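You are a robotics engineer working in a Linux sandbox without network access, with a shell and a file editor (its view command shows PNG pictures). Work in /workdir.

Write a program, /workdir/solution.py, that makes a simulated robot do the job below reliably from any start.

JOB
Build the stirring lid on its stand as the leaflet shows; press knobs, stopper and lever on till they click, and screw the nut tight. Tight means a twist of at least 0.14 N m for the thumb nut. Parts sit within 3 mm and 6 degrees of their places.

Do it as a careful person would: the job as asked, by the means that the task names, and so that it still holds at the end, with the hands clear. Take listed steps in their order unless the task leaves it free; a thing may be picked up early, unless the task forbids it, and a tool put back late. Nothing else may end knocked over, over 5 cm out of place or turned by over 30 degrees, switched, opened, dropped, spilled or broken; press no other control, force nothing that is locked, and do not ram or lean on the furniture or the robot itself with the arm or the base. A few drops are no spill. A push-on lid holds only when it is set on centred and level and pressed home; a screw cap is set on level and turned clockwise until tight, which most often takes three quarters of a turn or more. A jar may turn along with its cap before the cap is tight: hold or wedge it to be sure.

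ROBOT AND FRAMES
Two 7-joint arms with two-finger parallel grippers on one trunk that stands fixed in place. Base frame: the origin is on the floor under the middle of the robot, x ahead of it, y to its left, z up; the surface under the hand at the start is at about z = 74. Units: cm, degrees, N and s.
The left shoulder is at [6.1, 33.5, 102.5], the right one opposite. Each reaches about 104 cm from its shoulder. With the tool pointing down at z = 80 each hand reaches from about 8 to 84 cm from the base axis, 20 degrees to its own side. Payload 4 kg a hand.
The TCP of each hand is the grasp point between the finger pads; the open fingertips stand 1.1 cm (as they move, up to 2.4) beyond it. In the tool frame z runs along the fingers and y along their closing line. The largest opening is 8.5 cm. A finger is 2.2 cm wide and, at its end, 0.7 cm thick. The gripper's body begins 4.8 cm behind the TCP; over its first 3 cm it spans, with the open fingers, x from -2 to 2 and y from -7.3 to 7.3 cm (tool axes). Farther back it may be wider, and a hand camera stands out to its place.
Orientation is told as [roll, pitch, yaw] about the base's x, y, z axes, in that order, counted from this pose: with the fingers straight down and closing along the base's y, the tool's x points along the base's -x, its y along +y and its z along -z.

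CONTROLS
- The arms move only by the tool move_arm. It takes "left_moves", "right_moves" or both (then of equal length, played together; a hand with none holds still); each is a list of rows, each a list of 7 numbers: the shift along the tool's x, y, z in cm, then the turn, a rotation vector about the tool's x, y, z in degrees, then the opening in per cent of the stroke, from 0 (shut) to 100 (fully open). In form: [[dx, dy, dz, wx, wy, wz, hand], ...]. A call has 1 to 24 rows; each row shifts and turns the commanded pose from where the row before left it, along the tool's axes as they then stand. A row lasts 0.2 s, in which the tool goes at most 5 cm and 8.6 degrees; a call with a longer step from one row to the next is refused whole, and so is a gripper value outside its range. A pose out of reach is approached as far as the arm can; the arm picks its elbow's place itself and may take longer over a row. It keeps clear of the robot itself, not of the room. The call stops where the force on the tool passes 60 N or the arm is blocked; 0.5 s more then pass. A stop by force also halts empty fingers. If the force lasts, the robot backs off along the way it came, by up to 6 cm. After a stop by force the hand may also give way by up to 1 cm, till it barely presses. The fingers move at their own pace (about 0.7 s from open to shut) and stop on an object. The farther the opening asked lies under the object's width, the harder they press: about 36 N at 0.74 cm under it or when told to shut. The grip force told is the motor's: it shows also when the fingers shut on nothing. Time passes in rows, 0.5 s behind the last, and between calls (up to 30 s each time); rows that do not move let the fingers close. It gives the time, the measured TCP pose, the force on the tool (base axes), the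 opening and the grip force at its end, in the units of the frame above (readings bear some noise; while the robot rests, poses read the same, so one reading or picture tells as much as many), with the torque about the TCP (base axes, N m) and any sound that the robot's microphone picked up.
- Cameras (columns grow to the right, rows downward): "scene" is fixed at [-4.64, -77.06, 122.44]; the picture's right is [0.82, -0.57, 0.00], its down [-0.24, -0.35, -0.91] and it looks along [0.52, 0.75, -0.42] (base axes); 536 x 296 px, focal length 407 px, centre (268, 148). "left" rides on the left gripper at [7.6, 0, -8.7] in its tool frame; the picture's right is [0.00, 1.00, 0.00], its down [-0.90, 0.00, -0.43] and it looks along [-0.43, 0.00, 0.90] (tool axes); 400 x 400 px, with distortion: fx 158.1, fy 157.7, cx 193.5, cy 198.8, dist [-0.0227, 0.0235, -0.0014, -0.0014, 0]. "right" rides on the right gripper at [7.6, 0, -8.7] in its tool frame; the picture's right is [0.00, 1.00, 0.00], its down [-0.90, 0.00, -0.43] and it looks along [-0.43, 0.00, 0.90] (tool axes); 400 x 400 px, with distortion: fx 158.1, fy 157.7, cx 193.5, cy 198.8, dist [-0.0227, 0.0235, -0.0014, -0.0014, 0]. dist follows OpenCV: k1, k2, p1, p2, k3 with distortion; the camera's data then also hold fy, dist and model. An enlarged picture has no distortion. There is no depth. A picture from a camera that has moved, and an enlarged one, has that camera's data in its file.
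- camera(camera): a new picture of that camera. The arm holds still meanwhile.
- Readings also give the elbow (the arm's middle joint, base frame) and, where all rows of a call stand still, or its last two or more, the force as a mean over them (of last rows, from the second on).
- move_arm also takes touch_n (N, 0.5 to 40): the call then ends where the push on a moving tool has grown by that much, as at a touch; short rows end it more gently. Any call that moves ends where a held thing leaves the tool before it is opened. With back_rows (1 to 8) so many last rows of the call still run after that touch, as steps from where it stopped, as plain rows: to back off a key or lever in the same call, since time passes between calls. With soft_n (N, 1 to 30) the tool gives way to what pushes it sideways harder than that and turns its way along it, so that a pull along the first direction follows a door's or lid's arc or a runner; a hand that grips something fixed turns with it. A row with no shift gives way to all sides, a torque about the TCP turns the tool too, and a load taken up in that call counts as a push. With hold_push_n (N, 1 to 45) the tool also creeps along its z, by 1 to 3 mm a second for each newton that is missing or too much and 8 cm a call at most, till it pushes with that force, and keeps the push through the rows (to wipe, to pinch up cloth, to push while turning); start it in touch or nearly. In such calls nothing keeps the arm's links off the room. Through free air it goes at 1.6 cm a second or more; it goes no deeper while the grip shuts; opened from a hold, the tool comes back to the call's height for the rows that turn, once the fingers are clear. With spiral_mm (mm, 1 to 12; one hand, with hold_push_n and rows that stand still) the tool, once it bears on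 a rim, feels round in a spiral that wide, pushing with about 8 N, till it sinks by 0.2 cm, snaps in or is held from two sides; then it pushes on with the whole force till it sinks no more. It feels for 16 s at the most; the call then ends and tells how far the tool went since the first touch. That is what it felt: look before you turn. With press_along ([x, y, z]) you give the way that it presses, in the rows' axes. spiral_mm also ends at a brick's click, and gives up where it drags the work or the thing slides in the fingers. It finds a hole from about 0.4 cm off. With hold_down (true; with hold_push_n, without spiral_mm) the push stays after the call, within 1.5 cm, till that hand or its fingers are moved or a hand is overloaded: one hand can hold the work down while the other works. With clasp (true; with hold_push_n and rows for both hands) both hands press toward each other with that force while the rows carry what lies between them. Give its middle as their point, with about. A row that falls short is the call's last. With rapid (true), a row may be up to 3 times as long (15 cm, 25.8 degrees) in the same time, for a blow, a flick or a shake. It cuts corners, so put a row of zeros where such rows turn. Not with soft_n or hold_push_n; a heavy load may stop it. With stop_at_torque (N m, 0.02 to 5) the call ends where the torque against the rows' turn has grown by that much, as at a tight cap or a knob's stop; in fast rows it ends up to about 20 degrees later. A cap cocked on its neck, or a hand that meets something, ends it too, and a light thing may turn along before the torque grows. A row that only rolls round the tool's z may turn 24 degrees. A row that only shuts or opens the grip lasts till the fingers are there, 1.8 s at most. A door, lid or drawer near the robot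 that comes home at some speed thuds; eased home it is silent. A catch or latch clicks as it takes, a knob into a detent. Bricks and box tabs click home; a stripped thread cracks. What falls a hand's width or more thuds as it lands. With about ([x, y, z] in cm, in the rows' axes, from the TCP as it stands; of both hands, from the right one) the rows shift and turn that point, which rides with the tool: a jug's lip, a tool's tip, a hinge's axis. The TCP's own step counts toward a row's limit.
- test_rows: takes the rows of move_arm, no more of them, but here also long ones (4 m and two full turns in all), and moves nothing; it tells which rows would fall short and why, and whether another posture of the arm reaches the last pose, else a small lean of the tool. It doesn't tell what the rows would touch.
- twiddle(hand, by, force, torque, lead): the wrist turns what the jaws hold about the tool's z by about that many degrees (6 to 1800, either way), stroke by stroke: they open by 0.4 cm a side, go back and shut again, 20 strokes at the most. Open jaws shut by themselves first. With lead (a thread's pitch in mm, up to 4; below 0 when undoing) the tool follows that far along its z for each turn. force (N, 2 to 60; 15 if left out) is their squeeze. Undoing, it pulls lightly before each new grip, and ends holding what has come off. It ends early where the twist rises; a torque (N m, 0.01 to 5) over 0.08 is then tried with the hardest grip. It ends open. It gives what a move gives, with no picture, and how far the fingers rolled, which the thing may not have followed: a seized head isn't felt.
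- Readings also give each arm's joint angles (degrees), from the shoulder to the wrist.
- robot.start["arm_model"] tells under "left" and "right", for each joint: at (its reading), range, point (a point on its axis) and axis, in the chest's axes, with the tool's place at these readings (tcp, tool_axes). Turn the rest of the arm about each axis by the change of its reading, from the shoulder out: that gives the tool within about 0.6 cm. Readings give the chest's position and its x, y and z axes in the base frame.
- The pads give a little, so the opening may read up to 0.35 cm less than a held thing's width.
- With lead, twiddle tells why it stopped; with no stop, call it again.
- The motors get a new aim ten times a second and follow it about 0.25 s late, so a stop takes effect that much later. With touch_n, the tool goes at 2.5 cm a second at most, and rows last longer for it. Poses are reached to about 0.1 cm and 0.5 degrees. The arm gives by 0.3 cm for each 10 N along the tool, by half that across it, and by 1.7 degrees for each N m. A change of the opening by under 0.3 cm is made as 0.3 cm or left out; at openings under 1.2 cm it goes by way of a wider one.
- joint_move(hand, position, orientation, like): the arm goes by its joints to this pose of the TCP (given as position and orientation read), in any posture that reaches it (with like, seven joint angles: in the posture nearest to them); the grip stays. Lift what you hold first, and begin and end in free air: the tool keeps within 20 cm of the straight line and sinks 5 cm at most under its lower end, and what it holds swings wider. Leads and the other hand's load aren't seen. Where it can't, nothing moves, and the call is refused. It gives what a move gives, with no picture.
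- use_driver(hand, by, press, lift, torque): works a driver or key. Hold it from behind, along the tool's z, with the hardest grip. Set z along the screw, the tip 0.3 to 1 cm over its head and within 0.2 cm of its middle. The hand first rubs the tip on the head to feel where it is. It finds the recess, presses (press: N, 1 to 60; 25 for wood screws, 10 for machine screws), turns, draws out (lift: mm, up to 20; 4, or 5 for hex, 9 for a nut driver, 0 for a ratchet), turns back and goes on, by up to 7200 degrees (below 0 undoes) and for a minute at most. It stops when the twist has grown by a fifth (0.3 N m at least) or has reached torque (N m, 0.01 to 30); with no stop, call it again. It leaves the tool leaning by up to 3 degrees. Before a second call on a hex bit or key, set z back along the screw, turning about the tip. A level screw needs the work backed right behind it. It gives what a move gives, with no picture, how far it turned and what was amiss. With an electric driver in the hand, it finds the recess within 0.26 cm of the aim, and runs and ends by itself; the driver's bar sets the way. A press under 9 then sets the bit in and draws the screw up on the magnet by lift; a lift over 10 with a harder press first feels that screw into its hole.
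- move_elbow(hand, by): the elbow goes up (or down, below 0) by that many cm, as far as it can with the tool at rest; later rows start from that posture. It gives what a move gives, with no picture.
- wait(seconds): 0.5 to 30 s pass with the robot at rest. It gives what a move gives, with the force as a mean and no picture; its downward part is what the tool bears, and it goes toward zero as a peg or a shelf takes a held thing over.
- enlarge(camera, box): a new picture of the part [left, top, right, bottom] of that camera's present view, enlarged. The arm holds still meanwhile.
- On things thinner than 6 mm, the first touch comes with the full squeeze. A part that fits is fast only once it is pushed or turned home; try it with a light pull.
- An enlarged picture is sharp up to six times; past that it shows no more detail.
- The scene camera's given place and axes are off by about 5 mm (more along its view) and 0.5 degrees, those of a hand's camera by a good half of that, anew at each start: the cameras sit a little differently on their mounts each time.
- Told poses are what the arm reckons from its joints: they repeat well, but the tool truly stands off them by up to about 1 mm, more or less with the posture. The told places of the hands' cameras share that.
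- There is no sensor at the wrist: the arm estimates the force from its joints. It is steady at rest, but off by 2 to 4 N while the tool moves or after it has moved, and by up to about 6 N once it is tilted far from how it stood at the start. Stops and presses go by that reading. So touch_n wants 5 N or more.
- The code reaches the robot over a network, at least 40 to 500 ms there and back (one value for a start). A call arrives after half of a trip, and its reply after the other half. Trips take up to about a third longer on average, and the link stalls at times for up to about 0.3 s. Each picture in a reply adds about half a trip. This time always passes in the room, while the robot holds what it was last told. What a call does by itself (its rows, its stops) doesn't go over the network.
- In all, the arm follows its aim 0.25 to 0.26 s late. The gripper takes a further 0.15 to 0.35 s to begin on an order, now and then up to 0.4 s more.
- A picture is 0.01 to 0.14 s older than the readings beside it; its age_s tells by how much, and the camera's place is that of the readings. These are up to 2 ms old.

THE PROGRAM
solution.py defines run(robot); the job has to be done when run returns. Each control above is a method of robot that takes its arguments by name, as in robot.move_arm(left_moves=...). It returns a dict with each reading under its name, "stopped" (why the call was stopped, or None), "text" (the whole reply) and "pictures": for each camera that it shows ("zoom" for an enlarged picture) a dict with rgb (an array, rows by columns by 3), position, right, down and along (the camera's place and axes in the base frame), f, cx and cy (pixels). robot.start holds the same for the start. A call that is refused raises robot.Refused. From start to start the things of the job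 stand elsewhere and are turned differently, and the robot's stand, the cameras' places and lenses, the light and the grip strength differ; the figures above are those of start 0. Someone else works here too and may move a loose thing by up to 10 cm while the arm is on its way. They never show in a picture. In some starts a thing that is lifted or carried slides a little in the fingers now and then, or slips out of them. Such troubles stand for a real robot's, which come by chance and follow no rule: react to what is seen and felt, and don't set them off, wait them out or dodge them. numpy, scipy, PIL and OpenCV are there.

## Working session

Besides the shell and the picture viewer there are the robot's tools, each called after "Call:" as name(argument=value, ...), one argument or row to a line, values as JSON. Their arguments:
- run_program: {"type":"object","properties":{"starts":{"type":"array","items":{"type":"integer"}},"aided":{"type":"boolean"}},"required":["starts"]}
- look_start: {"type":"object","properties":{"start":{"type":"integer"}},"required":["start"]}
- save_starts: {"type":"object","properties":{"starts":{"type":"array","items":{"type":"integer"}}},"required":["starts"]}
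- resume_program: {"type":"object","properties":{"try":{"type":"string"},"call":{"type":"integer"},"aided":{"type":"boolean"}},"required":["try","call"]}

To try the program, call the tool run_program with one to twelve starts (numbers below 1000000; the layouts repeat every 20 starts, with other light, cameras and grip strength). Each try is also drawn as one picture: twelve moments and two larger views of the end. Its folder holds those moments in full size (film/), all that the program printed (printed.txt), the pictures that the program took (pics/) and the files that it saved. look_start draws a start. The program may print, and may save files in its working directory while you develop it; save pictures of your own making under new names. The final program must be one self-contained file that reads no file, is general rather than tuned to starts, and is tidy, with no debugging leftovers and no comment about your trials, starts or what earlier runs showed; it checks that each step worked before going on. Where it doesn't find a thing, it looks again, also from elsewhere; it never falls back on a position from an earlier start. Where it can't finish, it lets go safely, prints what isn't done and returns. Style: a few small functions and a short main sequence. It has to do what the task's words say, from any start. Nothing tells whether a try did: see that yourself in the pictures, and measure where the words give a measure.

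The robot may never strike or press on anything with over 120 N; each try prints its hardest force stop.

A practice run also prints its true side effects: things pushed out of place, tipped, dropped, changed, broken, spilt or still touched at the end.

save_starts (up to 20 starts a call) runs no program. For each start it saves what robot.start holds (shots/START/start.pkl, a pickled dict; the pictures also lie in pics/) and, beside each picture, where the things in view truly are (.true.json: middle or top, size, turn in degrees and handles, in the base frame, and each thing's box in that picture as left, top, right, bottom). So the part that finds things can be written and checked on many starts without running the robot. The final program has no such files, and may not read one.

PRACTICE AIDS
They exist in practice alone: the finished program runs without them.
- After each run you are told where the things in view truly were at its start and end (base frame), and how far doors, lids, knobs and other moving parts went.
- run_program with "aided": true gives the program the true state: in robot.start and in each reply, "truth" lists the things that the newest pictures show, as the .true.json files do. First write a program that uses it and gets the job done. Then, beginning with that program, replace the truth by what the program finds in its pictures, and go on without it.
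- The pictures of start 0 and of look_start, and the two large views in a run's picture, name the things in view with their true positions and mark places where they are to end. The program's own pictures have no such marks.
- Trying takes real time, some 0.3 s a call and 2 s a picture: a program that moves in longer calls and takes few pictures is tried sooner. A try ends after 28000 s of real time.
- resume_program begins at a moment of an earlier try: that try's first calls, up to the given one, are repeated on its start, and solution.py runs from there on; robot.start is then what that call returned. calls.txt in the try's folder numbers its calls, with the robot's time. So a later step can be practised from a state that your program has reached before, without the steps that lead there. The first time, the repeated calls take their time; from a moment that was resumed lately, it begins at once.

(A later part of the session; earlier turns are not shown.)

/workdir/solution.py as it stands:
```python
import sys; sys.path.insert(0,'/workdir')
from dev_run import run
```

```bash
cd /workdir; cat src/g_move.py src/h_survey.py
```

```text
# ------------------------------------------------------------------------------------ moving about

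TOOL_TURNS = np.array([turn(Z, yaw) @ turn(Y, pitch) @ DOWN
                       for yaw in range(0, 360, 15) for pitch in (0, -15, 15, -30, 30)])
# Ways out of a pose: how far the hand rises, and what share of its lean it gives up as it draws away from the trunk.
EXITS = [*itertools.product((0, 1.5, 3, 5, 8, 11, 15, 20, 26), [0]), *itertools.product((3, 8), (0.4, 0.8))]


class Bench:
    """The two arms, and what is known of the things on the table."""

    def __init__(self, robot):
        readings = dict(robot.start)
        self.arms = [Arm(robot, side, readings) for side in ("left", "right")]
        self.table, self.unseen = 74.0, 15.0
        self.things, self.reliefs = [], {}

    def seat_pose(self, seat):
        return self.one(seat.base).pose @ seat.pose

    def all(self, kind):
        return [thing for thing in self.things if thing.kind is kind]

    def one(self, kind):
        return self.all(kind)[0]

    def around(self, *without):
        return [thing for thing in self.things if thing.pose is not None and thing not in without]

    def loose(self):
        return [thing for thing in self.around() if thing.kind not in FIXTURES and not thing.fitted]

    def blockers(self, *without):
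        held = [(arm.held.shape, arm.pose @ arm.hold) for arm in self.arms if arm.held and arm.held not in without]
        return [(thing.shape, thing.pose) for thing in self.around(*without)] + held

    def relief(self, *without):
        """The heights of all but some things; until the parts are known, room is kept for the tallest."""
        things = self.around(*without)
        key = (self.table + self.unseen, *[thing.pose.tobytes() for thing in things])
        if key not in self.reliefs:
            self.reliefs = {key: Relief(things, key[0])}
        return self.reliefs[key]

    def headroom(self, arm, tools):
        """How far the hand and its load stay over everything, at each of some poses."""
        points = [*hand_points(round(arm.width, 1))]
        if arm.held:
            points.append(apply(arm.hold, arm.held.shape.corners[::3]))
        return self.relief().gaps(np.asarray(tools), np.vstack(points), Relief.LOOSE)


def raised(pose, height):
    return shift(z=height) @ pose


def park(bench, arm):
    """Brings a hand high up on its own side; tells if it is there."""
    home = shift(38, 46 * arm.outward, bench.table + 38)
    for _ in range(3):
        if distance(arm.pose, home) > 3:
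            poses = [home @ turn(Z, yaw) @ DOWN for yaw in range(0, 360, 20)]
            go(bench, arm, min(filter(arm.posture, poses), key=lambda pose: arm.posture(pose)[1]))
    return distance(arm.pose, home) <= 3


def gets_to(bench, arm, goal):
    """Brings a hand to a pose, with the other one out of the way; tells if it got there."""
    if not park(bench, bench.arms[arm is bench.arms[0]]):
        return False
    if go(bench, arm, goal) or (park(bench, arm) and go(bench, arm, goal)):
        return True
    arm.shunned.append(goal)
    return False


def travel(bench, arm, goal):
    if not gets_to(bench, arm, goal):
        raise Trouble("the hand does not get to a pose")


def exits(bench, arm, pose):
    """Yields the poses over a pose that a hand can reach and in which it is clear of everything, each with its cost."""
    lean = difference(pose, about(pose[:3, 3], swing(pose[:3, 2], -Z)) @ pose)
    for lift, share in EXITS:
        way = [shift(5 * share * done, 0, lift * done) @ stepped(pose, share * done * lean)
               for done in np.linspace(0, 1, 8 if share else 2)]
        room = bench.headroom(arm, way)
        if room[-1] > 1.2 and room.min() >= min(room[0], 1.0) and (not lift or arm.posture(way[-1])):
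            yield lift + 60 * share + 20 * sum(not arm.posture(between) for between in way[1:-1]), way[-1]


def go(bench, arm, goal, straight=False):
    """Rises as far as the way needs, crosses over, and comes straight down on the goal; tells if it got there."""
    final = arm.posture(goal)
    if final is None:
        return False
    cross = cross_straight if straight or abs(final[0] - arm.reading("joint angles")).max() < 35 else cross_by_joints
    ways = itertools.product(exits(bench, arm, arm.pose), exits(bench, arm, goal))
    for (_, up), (_, over) in sorted(ways, key=lambda way: way[0][0] + way[1][0]):
        if cross(bench, arm, up, over, goal):
            miss = difference(arm.pose, goal)
            return np.linalg.norm(miss[:3]) < 0.5 and np.linalg.norm(miss[3:]) < 3
    return False


def cross_straight(bench, arm, up, over, goal):
    """Goes up, over and down to a goal in straight lines; tells whether that way was clear."""
    way = difference(up, over)
    if bench.headroom(arm, [stepped(up, way * share) for share in np.linspace(0, 1, 30)]).min() < 1.0:
        return False
    arm.move(*[corner for corner, end in ((up, arm.pose), (over, goal)) if distance(corner, end) > 0.2], goal)
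    return True


def cross_by_joints(bench, arm, up, over, goal):
    """Goes up, swings over by the joints in short stages, and comes down; tells whether that way was clear."""
    first, last = arm.kinematics.follow(arm.reading("joint angles"), up), arm.posture(over)[0]
    room = bench.headroom(arm, [arm.kinematics.pose(joints) for joints in np.linspace(first, last, 40)])
    if room.min() < 1.0 or room[8:-8].min() < 2.0:
        return False
    if distance(arm.pose, up) > 0.2:
        arm.move(up)
    first = arm.reading("joint angles")
    stages = int((abs(last - first) / [45, 45, 45, 45, 45, 45, 110]).max()) + 1
    try:
        for joints in np.linspace(first, last, stages + 1)[1:-1]:
            arm.swing_to(arm.kinematics.pose(joints), joints)
        arm.swing_to(over, last)
        arm.move(goal)
    except Refusal:
        go(bench, arm, goal, straight=True)
    return True


def viewpoint(bench, arm, target, direction, span, yaw=None):
    """The handiest clear pose in which the camera looks at a target from a direction, or None."""
    direction = unit(np.array(direction, float))
    sights = -direction @ TOOL_TURNS[:, :3, :3]
    ahead, aside = np.degrees([np.arctan2(-sights[:, 0], sights[:, 2]), np.arcsin(sights[:, 1])])
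    options = []
    for tool in TOOL_TURNS[(ahead > -10) & (ahead < 27) & (abs(aside) < 35)]:
        turning = difference(arm.pose, tool)[3:] if yaw is None else wrapped(heading(-tool[:3, 0]) - yaw)
        for extra in (0, 3, 6, 10):
            pose = placed(tool, target + (span + extra) * direction - tool[:3, :3] @ CAMERA[:3, 3])
            options.append((np.linalg.norm(turning) / 50 + angle(tool[:3, 2], -Z) / 25 + extra / 3, pose))
    best = np.inf, None
    for cost, pose in sorted(options, key=lambda option: option[0]):
        posture = cost < best[0] and bench.headroom(arm, [pose])[0] > 1.5 and arm.posture(pose)
        if posture and cost + posture[1] < best[0]:
            best = cost + posture[1], pose
    return best[1]


def look_from(bench, arm, target, radius, directions, span):
    """Pictures of a target from those of the directions that the hand can take."""
    views = []
    for direction in directions:
        pose = viewpoint(bench, arm, target, direction, span)
        if pose is not None and gets_to(bench, arm, pose):
            views.append(arm.look(target, radius))
    return views


# --------------------------------------------------------------------------------------- surveying

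# Places to search from: how far ahead of the stand, and how far to its left.
LOOKOUTS = [(-10, -16), (-10, -32), (-10, 16), (-10, 32), (-16, -8),
            (-4, -44), (-16, -44), (-16, 8), (-4, 44), (-4, -2)]
# Heights over the table at which a part may lie: on a board, on the lid, and on the tip of the shaft.
FLOORS = (1.0, 9.2, 13.8)


def camera_over(bench, x, y, height, yaw=0.0):
    """The pose of a hand, fingers down, that has its camera at a height over a spot of the table."""
    return shift(x, y, bench.table + height) @ turn(Z, yaw) @ DOWN @ shift(*-CAMERA[:3, 3])


def oblongs(view, colour, level, size):
    """Poses of the patches of a colour, at a height, that have about the size of an oblong."""
    ticks = np.arange(15, 80, 0.25), np.arange(-70, 70, 0.25)
    grid = np.stack(np.meshgrid(*ticks, level, indexing="ij"), axis=-1)[:, :, 0]
    mask = (sample(view.likeness(colour), view.project(grid)) > 0.4) & view.shows(grid, through_fingers=True)
    mask = cv2.morphologyEx(mask.astype(np.uint8), cv2.MORPH_OPEN, np.ones((3, 3)))
    for gap in (1, 7):
        closed = cv2.morphologyEx(mask, cv2.MORPH_CLOSE, np.ones((gap, gap)))
        for contour in cv2.findContours(closed, cv2.RETR_EXTERNAL, cv2.CHAIN_APPROX_SIMPLE)[0]:
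            middle, sides, yaw = cv2.minAreaRect(grid[contour[:, 0, 1], contour[:, 0, 0], :2].astype(np.float32))
            for quarter in range(4):
                if abs(np.roll(sides, quarter) - size).max() < 2.6:
                    yield shift(*middle) @ turn(Z, yaw + 90 * quarter)


def find_fixture(bench, kind, views, skew=180):
    """Finds the stand or a board by the slab that it has on the table, turned no more than so far."""
    slab = kind.shape.pieces[0]
    low, high = slab.corners.min(axis=0), slab.corners.max(axis=0)
    found = [(IDENTITY, 0.0)]
    for view in views:
        for pose in oblongs(view, slab.colour, bench.table + high[2], (high - low)[:2]):
            pose = pose @ shift(*-(low + high)[:2] / 2, bench.table)
            if abs(heading(pose[:3, 0])) <= skew:
                found.append(fit(kind.shape, pose, views, np.multiply(SLIDING, 2), None, 1.5, bench.blockers()))
    pose, share = max(found, key=lambda pair: pair[1])
    if share > 0.45:
        bench.things.append(Thing(kind, pose))
    return share > 0.45


def find_leaflet(bench, views):
    """Finds the leaflet behind the stand, so that the hands keep off it."""
    behind = shift(*bench.one(STAND).pose[:3, 3]) @ shift(11.5)
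    tries = [fit(LEAFLET.shape, behind @ shift(y=aside) @ turn(Z, yaw), views, (3, 3, 0.001, 0.01, 0.01, 8), reach=2.0)
             for aside in (-6, -3, 0, 3, 6) for yaw in (-5, 5)]
    bench.things = [thing for thing in bench.things if thing.kind is not LEAFLET]
    bench.things.append(Thing(LEAFLET, max(tries, key=lambda pair: pair[1])[0]))


def find_stand(bench):
    """Looks for the stand from one place after another."""
    for arm, x, y in zip(bench.arms * 2, (40, 40, 32, 32), (8, -5, 22, -20)):
        gets_to(bench, arm, camera_over(bench, x, y, 45))
        view = arm.panorama()
        if find_fixture(bench, STAND, [view]):
            return find_leaflet(bench, [view])
    raise Trouble("the stand is not to be seen")


def fingertip_views(bench, arm):
    """Pictures of those fingertips that stand out against the bare table."""
    eye, found = (arm.pose @ CAMERA)[:3, 3], []
    for tip in apply(arm.pose, [(1, 4.5 * side, 0) for side in PAIR]):
        behind = eye + (tip - eye) * (bench.table - eye[2]) / (tip[2] - eye[2])
        ahead, aside, _ = behind - bench.one(STAND).pose[:3, 3]
        if -21 < ahead < 8 and abs(aside) > 13:
            found.append(arm.look(tip, 1))
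    return found


def calibrate(bench, arm):
    """Finds how a camera sits on its hand, and its colour cast, from pictures of the stand and of the fingers."""
    stand = bench.one(STAND)
    target, views, tips = apply(stand.pose, [0, 0, 4]), [], []
    for yaw, *lean in ((0, 0, -0.5), (0, 0, 0.5), (45, -0.5, 0), (90, -0.3, 0), (165, 0.1, 0), (270, -0.3, 0.1)):
        pose = viewpoint(bench, arm, target, (*lean, 1), 25, yaw * arm.outward)
        if pose is not None and gets_to(bench, arm, pose):
            views.append(arm.look(target, 12))
            tips += fingertip_views(bench, arm)
    if len(views) < 3 or fit_mount(arm, stand, views, tips) < 0.3:
        raise Trouble(f"the {arm.side} camera does not make out the stand")


def fit_mount(arm, stand, views, tips):
    """Lays the stand and the fingers on the pictures by moving the camera on its hand; gives the share that agrees."""
    first, step = stand.pose, np.zeros(15)
    plate = apply(first, [[(x, y, 1.0) for x in np.linspace(-6, 9, 12) for y in (-6, 6)]])
    colour = np.median(np.hstack([sample(view.smooth, view.project(plate)) for view in views])[0], axis=0)
    arm.balance = np.array([0.92, 1.0, 1.065]) * colour[1] / colour
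    for extra, rise, reach in (([], 0.05, 1.2), ([], 0.05, 0.6), (tips, 0.15, 0.25), (tips, 0.15, 0.2)):
        def place(step):
            arm.skew = turn(step[12:])
            arm.mount = stepped(inverse(CAMERA) @ arm.skew @ CAMERA, step[:6])
            return [stepped(first, step[6:12])] * len(views) + [view.tool for view in extra]

        sightings = [(STAND.shape, view) for view in views] + [(fingers(view.width), view) for view in extra]
        spread = (0.25, 0.25, 0.4, 0.3, 0.3, 0.3, 1, 1, rise, 0.01, 0.01, 5, 0.15, 0.15, 0.4)
        step, share = adjust(sightings, place, spread, reach, step=step)
    stand.pose = place(step)[0]
    return share


def overlook(bench, arm, offsets, height):
    """Panoramas of an arm's side of the table, from places ahead of the stand and outward of it."""
    views, (x, y) = [], bench.one(STAND).pose[:2, 3]
    for ahead, outward in offsets:
        for yaw in (0, 15, -15, 30, -30):
            pose = camera_over(bench, x + ahead, y + outward * arm.outward, height, yaw)
            if arm.posture(pose) and bench.headroom(arm, [pose])[0] > 1.5 and gets_to(bench, arm, pose):
                views.append(arm.panorama())
                break
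    return views


def taken(bench, point):
    """Whether a point is off the table, or filled by the leaflet or by a part that is already known."""
    behind = apply(inverse(bench.one(LEAFLET).pose), point)
    if behind[0] < -42 or abs(behind[1]) > 58 or behind[0] > (0.5 * behind[2] if abs(behind[1]) < 22 else 12):
        return True
    parts = bench.loose() + [thing for thing in bench.around(*bench.all(PADDLE)) if thing.fitted]
    return any(piece.holds(apply(inverse(thing.pose), point), 0.3) for thing in parts for piece in thing.shape.pieces)


def sightings(bench, kind, views, floor):
    """Yields the pose and the share of each likely sight of a kind of part that lies about as high as a floor."""
    rise, blockers = kind.shape.patch * Z, bench.blockers(*bench.all(SMALL_BOARD), *bench.all(LARGE_BOARD))
    level = floor + kind.shape.middle[2] + rise[2]
    spots = [(point, point - rise) for point in candidates(kind, views, level, blockers)]
    if kind is PADDLE:
        in_holder = [apply(board.pose, (*PADDLE_HOLDER, 8.0)) for board in bench.all(LARGE_BOARD)]
        spots = [(point, point) for point in in_holder + candidates(kind, views, floor, blockers)[:4]] + spots
    for point, middle in itertools.islice((spot for spot in spots if not taken(bench, spot[0])), 8):
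        seeing = sorted((view for view in views if view.shows(point[None])[0]),
                        key=lambda view: angle(view.camera[:3, 3] - point, Z))
        if seeing:
            pose, share = recognise(kind, middle, seeing[:2], bench.relief(), bench.blockers())
            yield pose, share * (apply(pose, kind.shape.corners)[:, 2].min() > bench.table - 1.0)


def take_stock(bench, views, kinds, floor):
    """Looks through panoramas for the parts whose places are not known."""
    for kind in kinds:
        wanted, doubtful = [thing for thing in bench.all(kind) if thing.pose is None], []
        for pose, share in sightings(bench, kind, views, floor) if wanted else ():
            if share < 0.55:
                doubtful.append((pose, share))
            elif not taken(bench, apply(pose, kind.shape.middle)):
                wanted.pop().pose = pose
            if not wanted:
                break
        for pose, share in sorted(doubtful, key=lambda pair: -pair[1]):
            if wanted and share > 0.3 and not taken(bench, apply(pose, kind.shape.middle)):
                wanted.pop().pose = pose


def overview(bench, arm):
    """Panoramas of all that lies on an arm's side of the stand, from higher up on the side of the large parts."""
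    return overlook(bench, arm, ((-10, 16), (-10, 32)), 35 + 5 * arm.outward)


def survey(bench):
    """Finds the stand, sets the cameras right by it, and finds the boards, the leaflet and the parts."""
    find_stand(bench)
    views = []
    for arm, board in zip(bench.arms, (LARGE_BOARD, SMALL_BOARD)):
        calibrate(bench, arm)
        bench.table = bench.one(STAND).pose[2, 3]
        side = overview(bench, arm)
        if not find_fixture(bench, board, side, 45):
            find_fixture(bench, board, overlook(bench, arm, ((-14, 22), (-4, 28)), 45), 45)
        views += side
    find_leaflet(bench, views)
    bench.things += [Thing(seat.kind) for seat in SEATS]
    bench.unseen = 0.0
    take_stock(bench, views, PLAINEST_FIRST, bench.table + FLOORS[0])


def restock(bench):
    """Looks over the table again for loose parts that have been moved."""
    views = [view for arm in bench.arms for view in overview(bench, arm)]
    doubted = {thing: thing.pose for thing in bench.loose()
               if fit(thing.shape, thing.pose, views, SLIDING, blockers=bench.blockers(thing))[1] < 0.3}
    for thing in doubted:
        thing.pose = None
    take_stock(bench, views, PLAINEST_FIRST, bench.table + FLOORS[0])
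    for thing, pose in doubted.items():
        if thing.pose is None and not taken(bench, apply(pose, thing.shape.middle)):
            thing.pose = pose


def search(bench, thing):
    """Looks for a part near where it was, all over the table and on the stand; yields whenever it seems found."""
    x, y = bench.one(STAND).pose[:2, 3]
    near = [] if thing.pose is None else [(min(thing.middle[0] - x - 4, -4), thing.middle[1] - y)]
    for ahead, aside in near + LOOKOUTS:
        thing.pose = None
        for arm in sorted(bench.arms, key=lambda arm: -arm.outward * (y + aside)):
            views = overlook(bench, arm, [(ahead, (aside + side) * arm.outward) for side in (-6, 6)], 32)
            if len(views) == 2:
                for floor in FLOORS if abs(aside) < 8 else FLOORS[:1]:
                    take_stock(bench, views, [thing.kind], bench.table + floor)
                break
        if thing.pose is not None:
            yield
    thing.pose = None


def look_round(bench, arm, thing):
    """Close pictures of a part from several sides; none if the hand does not get to two of them."""
    radius, span = thing.shape.radius + 2.0, 17 + thing.shape.radius
    views = look_from(bench, arm, thing.middle, radius, [(-0.1, 0.6, 1), (-0.55, 0, 1), (-0.1, -0.6, 1)], span)
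    if len(views) < 2:
        views += look_from(bench, arm, thing.middle, radius, [(0, 0, 1), (0.4, 0, 1)], span)
    return views if len(views) > 1 else []


def examine(bench, arm, thing):
    """Finds just how a loose part lies; tells whether it is still there."""
    kind, views = thing.kind, look_round(bench, arm, thing)
    if not views:
        return False
    pose, share = recognise(kind, thing.middle, views, bench.relief(thing), bench.blockers(thing))
    if share < (0.58 if kind is LID else 0.35):
        return False
    thing.pose = pose
    if kind.hole and not hole_is_down(bench, arm, thing, views):
        thing.pose = pose @ kind.flip
    return True


def hole_is_down(bench, arm, thing, views):
    """Looks at the ends of a part until it is plain whether the hole is in the end taken for its underside."""
    axis = unit(thing.pose[:3, 2] * [1, 1, 0])
    for side, veer in itertools.product((0, 25, -25), (0, 180)):
        evidence = hole_shows(thing.kind, thing.pose, views, bench.blockers(thing))
        if abs(evidence) > 0.1:
            break
        views = views + look_from(bench, arm, thing.middle, 2.0, [apply(turn(Z, side + veer), axis) + 0.9 * Z], 18)
    return evidence > 0
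```

```bash
cd /workdir; cat src/i_plan.py src/j_work.py
```

```text
# --------------------------------------------------------------------------------------- planning

Reach = collections.namedtuple("Reach", "cost part opening")
Plan = collections.namedtuple("Plan", "cost arm grasp width start end play", defaults=[0.45])


@functools.cache
def grasps(kind):
    """All ways to lay the pads on a kind of part: poses of the tool in its frame, widths, and how poor each hold is."""
    grid = np.array(list(itertools.product((-0.8, -0.4, 0, 0.4, 0.8), repeat=3)))
    depths = [*np.arange(-0.3, 0.75, 0.1), 0.14, 1.0, 1.5]
    beyond, aside = np.array(list(itertools.product(depths, np.arange(-0.9, 1, 0.15)))).T
    tools, widths, costs = [], [], []
    for (middle, axis, width, half), side, pitch in itertools.product(kind.grips, (0, 180), range(0, 360, 15)):
        facing = shift(*middle) @ swing(Y, axis) @ turn(Z, side) @ turn(Y, pitch)
        patch = (grid * half) @ facing[:3, :3]
        inside = np.minimum(1.1 - abs(patch[:, :1] - aside), beyond - patch[:, 2:])
        covered, deepest = np.mean(inside > 0, axis=0), inside.max(axis=0)
        cost = 2 * (1 - covered) + 1.5 * np.clip(0.7 - deepest, 0, None) + 0.4 * abs(aside) + 0.05 * beyond
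        good = (covered > 0.35) & (deepest > 0.28)
        moved = np.repeat(facing[None], good.sum(), axis=0)
        moved[:, :3, 3] = apply(facing, np.column_stack([aside, 0 * aside, beyond - fingertip(width)])[good])
        tools.append(moved)
        widths.append(np.full(len(moved), width))
        off_best = 0.8 * (width != kind.grips[0][2]) + 0.3 * np.linalg.norm(np.subtract(middle, kind.grips[0][0]))
        costs.append(cost[good] + off_best)
    return np.concatenate(tools), np.concatenate(widths), np.concatenate(costs)


def openings(kind, grasp, width):
    """The openings from which the hand can close on a part and meet it nowhere else, each with a penalty."""
    points = apply(inverse(grasp), np.vstack([kind.shape.corners, kind.shape.skin]))
    points[:, 1] = abs(points[:, 1])
    for opening, penalty in ((width + 1.2, 0.0), (max(width + 0.6, 1.4), 0.5)):
        boxes = np.vstack([*hand_boxes(width + 0.25), *hand_boxes(opening)])
        if not ((points[:, None] > boxes[:, 0] - 0.07) & (points[:, None] < boxes[:, 1] + 0.07)).all(axis=2).any():
            yield opening, penalty


def tilt_costs(parts, tools, limit, scale):
    """For each grasp on each pose of a part: the cost of the hand's lean, if it closes about level."""
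    ups = parts[:, 2, :3].T
    tilt, slope = np.degrees(np.arccos(np.clip(-tools[:, :3, 2] @ ups, -1, 1))), abs(tools[:, :3, 1] @ ups)
    return np.where((tilt < limit) & (slope < 0.22), (tilt / scale) ** 2 + 8 * slope, np.inf)


def clear_reaches(relief, kind, parts, costs, grasp, width):
    """Those poses of a part in which the hand has room to close on it, the cheapest first.

    For a low part the fingertips, whose corners are rounded, may at a price come all but down on the top it lies on.
    """
    parts, costs = parts[np.isfinite(costs)], costs[np.isfinite(costs)]
    tools, found = parts @ grasp, []
    under = relief.gaps(tools, hand_points(width)[0], Relief.EXACT)
    least = np.tile([0.1, 0.3, 0.8], (len(tools), 1))
    if kind in LOW_PARTS:
        least[:, 0] = 0.03 - 0.5 * (abs(tools[:, 2, 0]) + abs(tools[:, 2, 2]) - 1)
    for opening, penalty in openings(kind, grasp, width) if (under > least[:, 0]).any() else ():
        hand, clear = hand_points(round(opening, 1)), under > least[:, 0]
        for points, margin, gap in zip(hand, (Relief.TIGHT, Relief.EASY, Relief.LOOSE), least.T):
            clear[clear] = relief.gaps(tools[clear], points, margin) > gap[clear]
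        cramped = sum(relief.gaps(tools[clear], hand[0], margin) < 0.1 for margin in (Relief.EASY, Relief.LOOSE))
        totals = costs[clear] + penalty + np.array([0, 0.15, 1.2])[cramped] + 3.0 * (under[clear] < 0.1)
        found += [Reach(cost, part, opening) for cost, part in zip(totals, parts[clear])]
    return sorted(found, key=lambda reach: reach.cost)


def handiest(arm, reaches, grasp, lift, known):
    """The reach that suits an arm best, with the cost of its posture added, and more if it cannot rise freely."""
    best = Reach(np.inf, None, None)
    for reach in reaches:
        if reach.cost >= best.cost:
            break
        tool = reach.part @ grasp
        key = (arm.side, *np.rint(tool[:3, :3] * 20).flat, *np.rint(tool[:3, 3] / 2))
        if key not in known:
            postures = [arm.posture(tool), arm.posture(raised(tool, lift))]
            known[key] = 0.4 * max(posture[1] for posture in postures) if all(postures) else np.inf
            known[key] += 2.0 * (all(postures) and not arm.posture(raised(tool, lift + 6)))
        best = min(best, reach._replace(cost=reach.cost + known[key]), key=lambda reach: reach.cost)
    return best


def plan_move(bench, thing, goals, lean, lift, centred=False, stand_in=None):
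    """The best way to take a part to one of some poses, with the hand leaning no more than so far there, or None."""
    kind, pose, relief = (stand_in or thing).kind, (stand_in or thing).pose, bench.relief(thing)
    tools, widths, costs = grasps(kind)
    if centred:
        costs = np.where(np.linalg.norm(tools[:, :2, 3], axis=1) < 0.01, costs, np.inf)
    if kind.round and abs(pose[2, 2]) < 0.999:
        pose = pose @ turn(Z, heading(pose[2, :2]))
    starts, ends = pose @ kind.symmetries, np.concatenate([goal @ kind.symmetries for goal in goals])
    axes = tools[:, :3, :3].round(3).reshape(-1, 9)
    _, first, facing = np.unique(axes, axis=0, return_index=True, return_inverse=True)
    taking, leaving = tilt_costs(starts, tools[first], 68, 45), tilt_costs(ends, tools[first], lean, 0.6 * lean)
    bounds = costs + (taking.min(axis=1) + leaving.min(axis=1))[facing]
    best, known, patience = Plan(np.inf, *[None] * 5), {}, 80
    for n in np.argsort(bounds):
        if bounds[n] >= best.cost or patience == 0:
            break
        takes = clear_reaches(relief, kind, starts, taking[facing[n]], tools[n], widths[n])
        leaves = takes and clear_reaches(relief, kind, ends, leaving[facing[n]], tools[n], widths[n])
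        for arm in bench.arms if leaves else ():
            start, end = handiest(arm, takes, tools[n], 4.0, known), handiest(arm, leaves, tools[n], lift, known)
            if costs[n] + start.cost + end.cost < best.cost:
                best = Plan(costs[n] + start.cost + end.cost, arm, tools[n], widths[n], start, end)
        patience -= bool(leaves and best.arm)
    return best if best.arm else None


def plan_seating(bench, thing, seat):
    """A way to take a part as it lies straight to its seat, or None; the nut is held on the hand's own axis."""
    lean = {NUT: 5, PADDLE: 48}.get(thing.kind, 22)
    return plan_move(bench, thing, [bench.seat_pose(seat)], lean, seat.lead + 2.5, centred=thing.kind is NUT)


def free_spots(bench, thing):
    """Places on the bare table in front of the stand with the most room round them."""
    nearest = min(-13.5, -8.0 - thing.shape.radius)
    spots = bench.one(STAND).pose[:3, 3] + [(ahead, aside, 0) for ahead in (nearest, -17) for aside in (0, 4, -4, 8)]
    round_about = np.array([(x, y, 0) for x in np.arange(-5, 5.1) for y in np.arange(-5, 5.1)])
    filled = bench.relief(thing).height(spots[:, None] + round_about, Relief.LOOSE) > bench.table + 0.3
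    room = np.where(filled, np.linalg.norm(round_about, axis=1), 5.0).min(axis=1).clip(None, 5.0)
    return spots[np.argsort(-room, kind="stable")[:3]]


def foot(shape, pose):
    """The point under a thing's middle that is as low as its lowest corner."""
    return np.r_[apply(pose, shape.middle)[:2], apply(pose, shape.corners)[:, 2].min()]


def stances(kind):
    """Groups of ways to set a part down, the handiest first: upright, or else with its top toward the robot."""
    lengthwise, any_way = (0, 30, 150, 180, 210, 330), range(0, 360, 30)
    for tilt in (tilt for tilt in kind.stands if tilt[2, 2] > 0.5):
        for yaws in ([[0] if tilt[2, 2] > 0.99 else any_way] if kind.round else [lengthwise, any_way]):
            yield [turn(Z, yaw) @ tilt for yaw in yaws]
    for yaws in ((165, 180, 195), any_way):
        yield [turn(Z, yaw - heading(tilt[:3, 2])) @ tilt for tilt in kind.stands if tilt[2, 2] < 0.5 for yaw in yaws]


def plan_regrasp(bench, thing):
    """A way to set a part down on the bare table for a better hold, or None."""
    kind, spots = thing.kind, free_spots(bench, thing)
    for turns, spot in itertools.product(filter(None, stances(kind)), spots):
        goals = [placed(pose, spot - foot(kind.shape, pose)) for pose in turns]
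        plan = plan_move(bench, thing, goals, 68, 3.0)
        if plan:
            return plan
    return None


def plan_rough(bench, thing):
    """A way to pinch a part anyhow and bring it into the open, where it lies too cramped for a proper hold."""
    base = foot(thing.shape, thing.pose)
    corners = apply(thing.pose, thing.shape.corners) - base
    radius, height = np.linalg.norm(corners[:, :2], axis=1).max(), corners[:, 2].max()
    lump = Thing(turned(thing.kind.name, [rod("white", radius, 0, height)], 2 * radius, (0, height)), shift(*base))
    goals = [shift(*spot) for spot in free_spots(bench, thing)]
    plan = radius < 3.6 and plan_move(bench, thing, goals, 40, 3.0, stand_in=lump)
    if not plan:
        raise Trouble(f"the {thing.kind.name} lies where it cannot be taken")
    own = inverse(plan.start.part) @ thing.pose
    return plan._replace(grasp=inverse(own) @ plan.grasp, play=2 * radius - 0.5,
                         start=plan.start._replace(part=thing.pose), end=plan.end._replace(part=plan.end.part @ own))


# --------------------------------------------------------------------------------------- handling

def lower(arm, goal, pace=0.25):
    """Goes down to a pose unless something is touched first; gives how far above it the hand is."""
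    arm.move(goal, pace=pace, touch_n=6.0)
    return arm.pose[2, 3] - goal[2, 3]


def press(arm, force, **options):
    """Bears straight down with a force."""
    arm.rows(np.zeros((3, 6)), hold_push_n=force, press_along=(-Z @ arm.pose[:3, :3]).tolist(), **options)


def locate(bench, thing):
    """Makes sure of where and how a loose part lies, and looks for it if it is gone."""
    def made_out():
        return any(examine(bench, arm, thing) for arm in bench.arms[::1 if thing.middle[1] > 0 else -1])

    if (thing.pose is None or not made_out()) and not any(made_out() for _ in search(bench, thing)):
        raise Trouble(f"the {thing.kind.name} is not to be seen")


def glance(bench, arm, thing, pose):
    """Where a part that should be at a pose is seen from where the hand is, and how well."""
    view = arm.look(apply(pose, thing.shape.middle), thing.shape.radius + 1.0)
    seen, share = refit(thing.shape, pose, [view], SLIDING, blockers=bench.blockers(thing))
    return thing.kind.nearest(seen, pose), share


def apart(thing, a, b):
    """How far a part's middle moves from one pose to another."""
    return np.linalg.norm(apply(a, thing.shape.middle) - apply(b, thing.shape.middle))


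def close_on(bench, thing, plan):
    """Closes the fingers on a part, after a last look at it from just above."""
    arm, name = plan.arm, thing.kind.name
    arm.grip(plan.start.opening)
    travel(bench, arm, raised(plan.start.part @ plan.grasp, 4.0))
    seen, share = glance(bench, arm, thing, plan.start.part)
    if share < 0.3 or apart(thing, seen, plan.start.part) > 0.5:
        raise Trouble(f"the {name} is not where it was")
    tool = seen @ plan.grasp
    arm.move(raised(tool, 2.5))
    short = lower(arm, tool)
    if short > 0.3:
        arm.move(raised(tool, 4.0))
        arm.shunned.append(tool)
        raise Trouble(f"the fingers met something beside the {name}")
    if short > 0.12:
        arm.move(raised(tool, short + 0.1))
    arm.grip(plan.width - 0.3 if thing.kind is SEAL else 0)
    ahead, _, deeper = difference(arm.pose, tool)[:3]
    arm.held, arm.hold, arm.gripped = thing, shift(ahead, 0, deeper) @ inverse(plan.grasp), arm.width
    thing.pose = None
    if not -plan.play < arm.width - plan.width < 0.25:
        let_go(arm, plan.start.opening)
        arm.shunned.append(tool)
        raise Trouble(f"the {name} was not gripped as planned")


def take(bench, thing, plan):
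    """Grips a part, lifts it, and makes sure of the hold."""
    close_on(bench, thing, plan)
    plan.arm.move(raised(plan.arm.pose, 3.5), pace=1.0)
    check_hold(plan.arm)


def seen_in_hand(kind, pose, view):
    """Where a part is in the fingers: as it was, unless the picture agrees clearly better with a slide or a turn."""
    across, middle = view.tool[:3, 1], apply(view.tool, [0, 0, fingertip(view.width) - 0.5])
    upward = unit(np.cross(across, middle - view.camera[:3, 3]))
    pivot = frame(upward, across, np.cross(upward, across), middle)
    before = fit(kind.shape, pose, [view], (0.01, 0.05, 0.005, 0.05, 0.05, 0.05), pivot, 0.1)[1]
    tries = [(pose, max(0.45, before + 0.15)),
             refit(kind.shape, pose, [view], (0.5, 0.05, 0.005, 0.05, 0.2, 0.05), pivot)]
    if before < 0.6 and not kind.round:
        for axis, degrees in itertools.product((across, pose[:3, 2]), (-14, -7, 7, 14)):
            guess = about(middle, turn(axis, degrees)) @ pose
            tries.append(fit(kind.shape, guess, [view], (0.5, 0.05, 0.1, 3, 3, 3), pivot))
    return max(tries, key=lambda pair: pair[1])[0]


def check_hold(arm):
    """Makes sure that the part is still in the fingers, and of where it is there."""
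    thing, pose = arm.held, arm.pose @ arm.hold
    if arm.lost_hold():
        raise Trouble(f"the {thing.kind.name} slipped out of the fingers")
    view = arm.look(apply(pose, thing.shape.middle), thing.shape.radius + 0.5)
    arm.hold = inverse(arm.pose) @ seen_in_hand(thing.kind, pose, view)


def let_go(arm, opening):
    """Opens the fingers and lifts them clear."""
    arm.release()
    arm.grip(opening)
    arm.move(raised(arm.pose, 4.0), pace=1.0)


def set_down(bench, plan):
    """Sets the part in hand on the table as planned."""
    arm = plan.arm
    travel(bench, arm, raised(plan.end.part @ inverse(arm.hold), 3.0))
    check_hold(arm)
    tool = plan.end.part @ inverse(arm.hold)
    arm.move(raised(tool, 0.7))
    lower(arm, raised(tool, -0.15), pace=0.12)
    let_go(arm, plan.end.opening)


def put_away(bench, arm):
    """Sets down on the bare table what a hand holds, lying as it does in the fingers."""
    thing = arm.held
    lift = next(lift for lift in range(1, 60) if bench.headroom(arm, [raised(arm.pose, lift)])[0] > 1.0)
    arm.move(raised(arm.pose, lift), pace=0.5)
    outline = np.vstack([apply(arm.hold, thing.shape.corners), *hand_points(round(arm.width + 1.2, 1))])
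    options = []
    for spot, yaw in itertools.product(free_spots(bench, thing), range(0, 360, 30)):
        tool = turn(Z, yaw) @ arm.pose
        tool = shift(*(spot - apply(tool @ arm.hold, thing.shape.middle))) @ tool
        lift = -bench.relief().gaps(tool[None], outline, Relief.EASY)[0]
        if arm.posture(raised(tool, lift)) and arm.posture(raised(tool, lift + 3)):
            options.append((lift + 0.1 * arm.posture(raised(tool, lift))[1], raised(tool, lift)))
    if options:
        travel(bench, arm, raised(min(options, key=lambda option: option[0])[1], 3.0))
    lower(arm, raised(arm.pose, -3.15))
    let_go(arm, arm.width + 1.2)


def fetch(bench, thing, seat):
    """Takes a part so that it can go straight down on its seat, standing it up on the table first if need be."""
    for _ in range(6):
        plan = plan_seating(bench, thing, seat)
        if plan:
            take(bench, thing, plan)
            return plan
        plan = plan_regrasp(bench, thing) or plan_rough(bench, thing)
        take(bench, thing, plan)
        set_down(bench, plan)
        locate(bench, thing)
    raise Trouble(f"the {thing.kind.name} does not stay upright")


# --------------------------------------------------------------------------------------- building

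TIGHT = 0.22
PITCH = 1.25


def sight_base(bench, arm, seat):
    """Looks at what a part goes on, and corrects its place."""
    base = bench.one(seat.base)
    view = arm.look(base.middle, base.shape.radius)
    pose, share = fit(base.shape, base.pose, [view], SLIDING, reach=0.3, blockers=bench.blockers(base))
    if share > 0.3:
        base.pose = pose


def insert(bench, seat, plan):
    """Brings the part in hand over its seat and down on it, feeling for the way in."""
    arm = plan.arm
    spin = inverse(bench.seat_pose(seat)) @ plan.end.part

    def tool_at(height):
        return raised(bench.seat_pose(seat) @ spin @ inverse(arm.hold), height)

    def straight_to(height):
        return raised(arm.pose, tool_at(height)[2, 3] - arm.pose[2, 3])

    travel(bench, arm, tool_at(seat.lead + 2.5))
    entered, arm.clicks = max(seat.lead - 0.8, 0.0), 0
    for ahead in (0.0, 0.18, -0.18, 0.0):
        for height in (seat.lead + 0.6, seat.lead + 0.3):
            sight_base(bench, arm, seat)
            check_hold(arm)
            arm.move(tool_at(height) @ shift(ahead))
        short = lower(arm, tool_at(entered) @ shift(ahead), 0.15)
        if short > (0.95 if seat.kind is NUT else 0.33):
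            press(arm, 8.0, spiral_mm=4.0)
            short = lower(arm, straight_to(entered), 0.15)
        if short < 0.45 and seat.kind is not NUT:
            short = lower(arm, straight_to(0.0), 0.15)
        if short < (0.95 if seat.kind is NUT else 0.45) or (seat.click and arm.clicks):
            return
        arm.move(straight_to(seat.lead + 1.5), pace=0.5)
    arm.shunned.append(tool_at(0.0))
    raise Trouble(f"the {seat.kind.name} does not go down on its seat")


def screw_down(arm):
    """Turns the nut until the wrist has twice felt it come up tight; tells whether it has."""
    tight = 0
    for _ in range(8):
        reply = arm.call("twiddle", hand=arm.side, by=720, force=15, torque=TIGHT, lead=PITCH)
        tight += "rose to the torque" in reply["text"]
        if tight == 2:
            break
    return tight == 2


def push_home(bench, arm, seat):
    """Presses a part that sits on its pin with the tips of the shut fingers, until it clicks."""
    opening, top = (0.7, 2.3) if seat.kind is LEVER else (0.0, 2 * seat.kind.shape.middle[2])
    tool = swing(arm.pose[:3, 2], -Z) @ arm.pose
    tool = placed(tool, apply(bench.seat_pose(seat), [0, 0, top + fingertip(opening)]))
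    travel(bench, arm, raised(tool, 2.0))
    arm.grip(opening)
    lower(arm, raised(tool, -0.3), 0.15)
    for force in (32.0, 44.0):
        if not arm.clicks:
            press(arm, force)
    arm.move(raised(tool, 3.0), pace=1.0)
    arm.grip(3.0)


def fasten(bench, seat, plan):
    """Screws or presses the part in hand home, as its kind wants, and lets go of it."""
    arm = plan.arm
    arm.release()
    tight = seat.kind is not NUT or screw_down(arm)
    if seat.click and seat.kind is not LEVER and not arm.clicks:
        press(arm, 21.0)
    let_go(arm, plan.end.opening)
    if not tight:
        raise Trouble("the thumb nut does not get tight")
    if seat.click and not arm.clicks:
        push_home(bench, arm, seat)


def seen_on_seat(bench, arm, thing, seat):
    """How well pictures from several sides show a part on its seat; not at all if it stands off it."""
    goal = bench.seat_pose(seat)
    views = look_round(bench, arm, Thing(thing.kind, goal))
    seen, share = fit(thing.shape, goal, views, blockers=bench.blockers(thing))
    return share * (apart(thing, seen, goal) < (0.3 if thing.kind is LID else 0.45) and angle(seen[:3, 2], Z) < 8)


def confirm(bench, arm, thing, seat):
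    """Makes sure that a part is on its seat: by its click, by a glance or, in doubt, from several sides."""
    sight_base(bench, arm, seat)
    thing.pose = goal = bench.seat_pose(seat)
    if seat.click and arm.clicks:
        return
    seen, share = glance(bench, arm, thing, goal)
    if (share < 0.5 or apart(thing, seen, goal) > 0.25) and seen_on_seat(bench, arm, thing, seat) < 0.25:
        raise Trouble(f"the {thing.kind.name} is not seen on its seat")
    if seat.click:
        print(f"No click was heard from the {thing.kind.name}, though it is down on its seat.")


def straighten(bench, kind):
    """Turns a part that is free to swivel on its pin back into line."""
    thing, goal = bench.one(kind), bench.seat_pose(next(seat for seat in SEATS if seat.kind is kind))
    for _ in range(5):
        views = look_round(bench, bench.arms[0], thing) or look_round(bench, bench.arms[1], thing)
        fits = [fit(thing.shape, goal @ turn(Z, yaw), views, SLIDING, blockers=bench.blockers(thing))
                for yaw in range(-90, 90, 10)]
        thing.pose = max(fits, key=lambda pair: pair[1])[0]
        askew = wrapped(heading(goal[:3, 0]) - heading(thing.pose[:3, 0]), 180)
        if abs(askew) < 2.5:
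            return
        plan = plan_move(bench, thing, [goal], 22, 4.0)
        if not plan:
            break
        with contextlib.suppress(Trouble):
            close_on(bench, thing, plan)
            plan.arm.release()
            plan.arm.move(about(goal[:3, 3], turn(Z, askew)) @ plan.arm.pose)
            let_go(plan.arm, plan.start.opening)
    print(f"The {kind.name} stands askew.")


def recover(bench):
    """Empties the hands, and takes what has fallen to lie on what was under it."""
    for arm in bench.arms:
        for _ in range(3):
            if arm.held and not arm.lost_hold():
                with contextlib.suppress(Trouble):
                    put_away(bench, arm)
        if arm.reading("grasp_force") > 0.5 or arm.held:
            arm.release()
            arm.grip(max(arm.width, arm.gripped) + 1.2)
    for thing in bench.loose():
        corners = apply(thing.pose, thing.shape.corners)
        floor = bench.relief(thing, *bench.all(PADDLE)).height(corners, Relief.EXACT)
        thing.pose = raised(thing.pose, -max((corners[:, 2] - floor).min(), 0.0))


def fell_home(bench, thing, seat):
    """Whether a part that was lost just over its seat has dropped right on it."""
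    goal = bench.seat_pose(seat)
    over = thing.pose is not None and np.linalg.norm((thing.middle - apply(goal, thing.shape.middle))[:2]) < 1.5
    if over and seat.kind is not NUT and seen_on_seat(bench, bench.arms[0], thing, seat) > 0.35:
        thing.pose = goal
    return thing.pose is goal


def mount(bench, thing, seat):
    """Brings a part to its seat and fastens it; one that is there already is not lifted again."""
    goal = bench.seat_pose(seat)
    askew = np.linalg.norm(difference(thing.kind.nearest(thing.pose, goal), goal)[3:])
    there = apart(thing, thing.pose, goal) < (0.65 if seat.kind is NUT else 0.3) and askew < 8
    if there and not seat.click and seat.kind is not NUT:
        return
    plan = there and plan_seating(bench, thing, seat)
    if plan:
        plan.arm.clicks = 0
        close_on(bench, thing, plan)
    else:
        plan = fetch(bench, thing, seat)
        insert(bench, seat, plan)
    fasten(bench, seat, plan)
    confirm(bench, plan.arm, thing, seat)


def install(bench, seat):
    """Mounts a part, beginning anew from wherever it lies if something goes wrong."""
    for arm in bench.arms:
        arm.shunned = []
    for attempt in range(8):
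        thing = min((thing for thing in bench.all(seat.kind) if not thing.fitted),
                    key=lambda thing: np.inf if thing.pose is None else -thing.pose[2, 2])
        try:
            if attempt == 0:
                locate(bench, thing)
            elif not fell_home(bench, thing, seat):
                restock(bench)
                locate(bench, thing)
            mount(bench, thing, seat)
        except Trouble as trouble:
            print(f"Trying again, as {trouble}.")
            recover(bench)
        else:
            thing.fitted = True
            return
    raise Trouble(f"the {seat.kind.name} does not get to its place")


def build(bench):
    """Goes through the leaflet's steps; the lever swivels until the link holds it, and the nut drags the bar round."""
    for seat in SEATS:
        install(bench, seat)
        if seat.kind is LEVER:
            straighten(bench, LEVER)
    straighten(bench, BAR)
    straighten(bench, LEVER)


def run(robot):
    bench = Bench(robot)
    try:
        survey(bench)
        build(bench)
    except Trouble as trouble:
        left = [thing.kind.name for thing in bench.things if thing.kind not in FIXTURES and not thing.fitted]
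        print(f"Stopped, as {trouble}. Not fitted: {', '.join(left) or 'every part'}.")
    for arm in bench.arms:
        with contextlib.suppress(Trouble):
            park(bench, arm)
```

```bash
cd /workdir; awk 'length>120' src/*.py | wc -l; cat src/*.py > solution.py; python -c "import solution; print('ok')"; cp solution.py bak/solution_041.py; python -m pyflakes solution.py 2>/dev/null | head; ls runs | tail -3
```

```text
0
ok
038_start37
039_start37
040_start33
```

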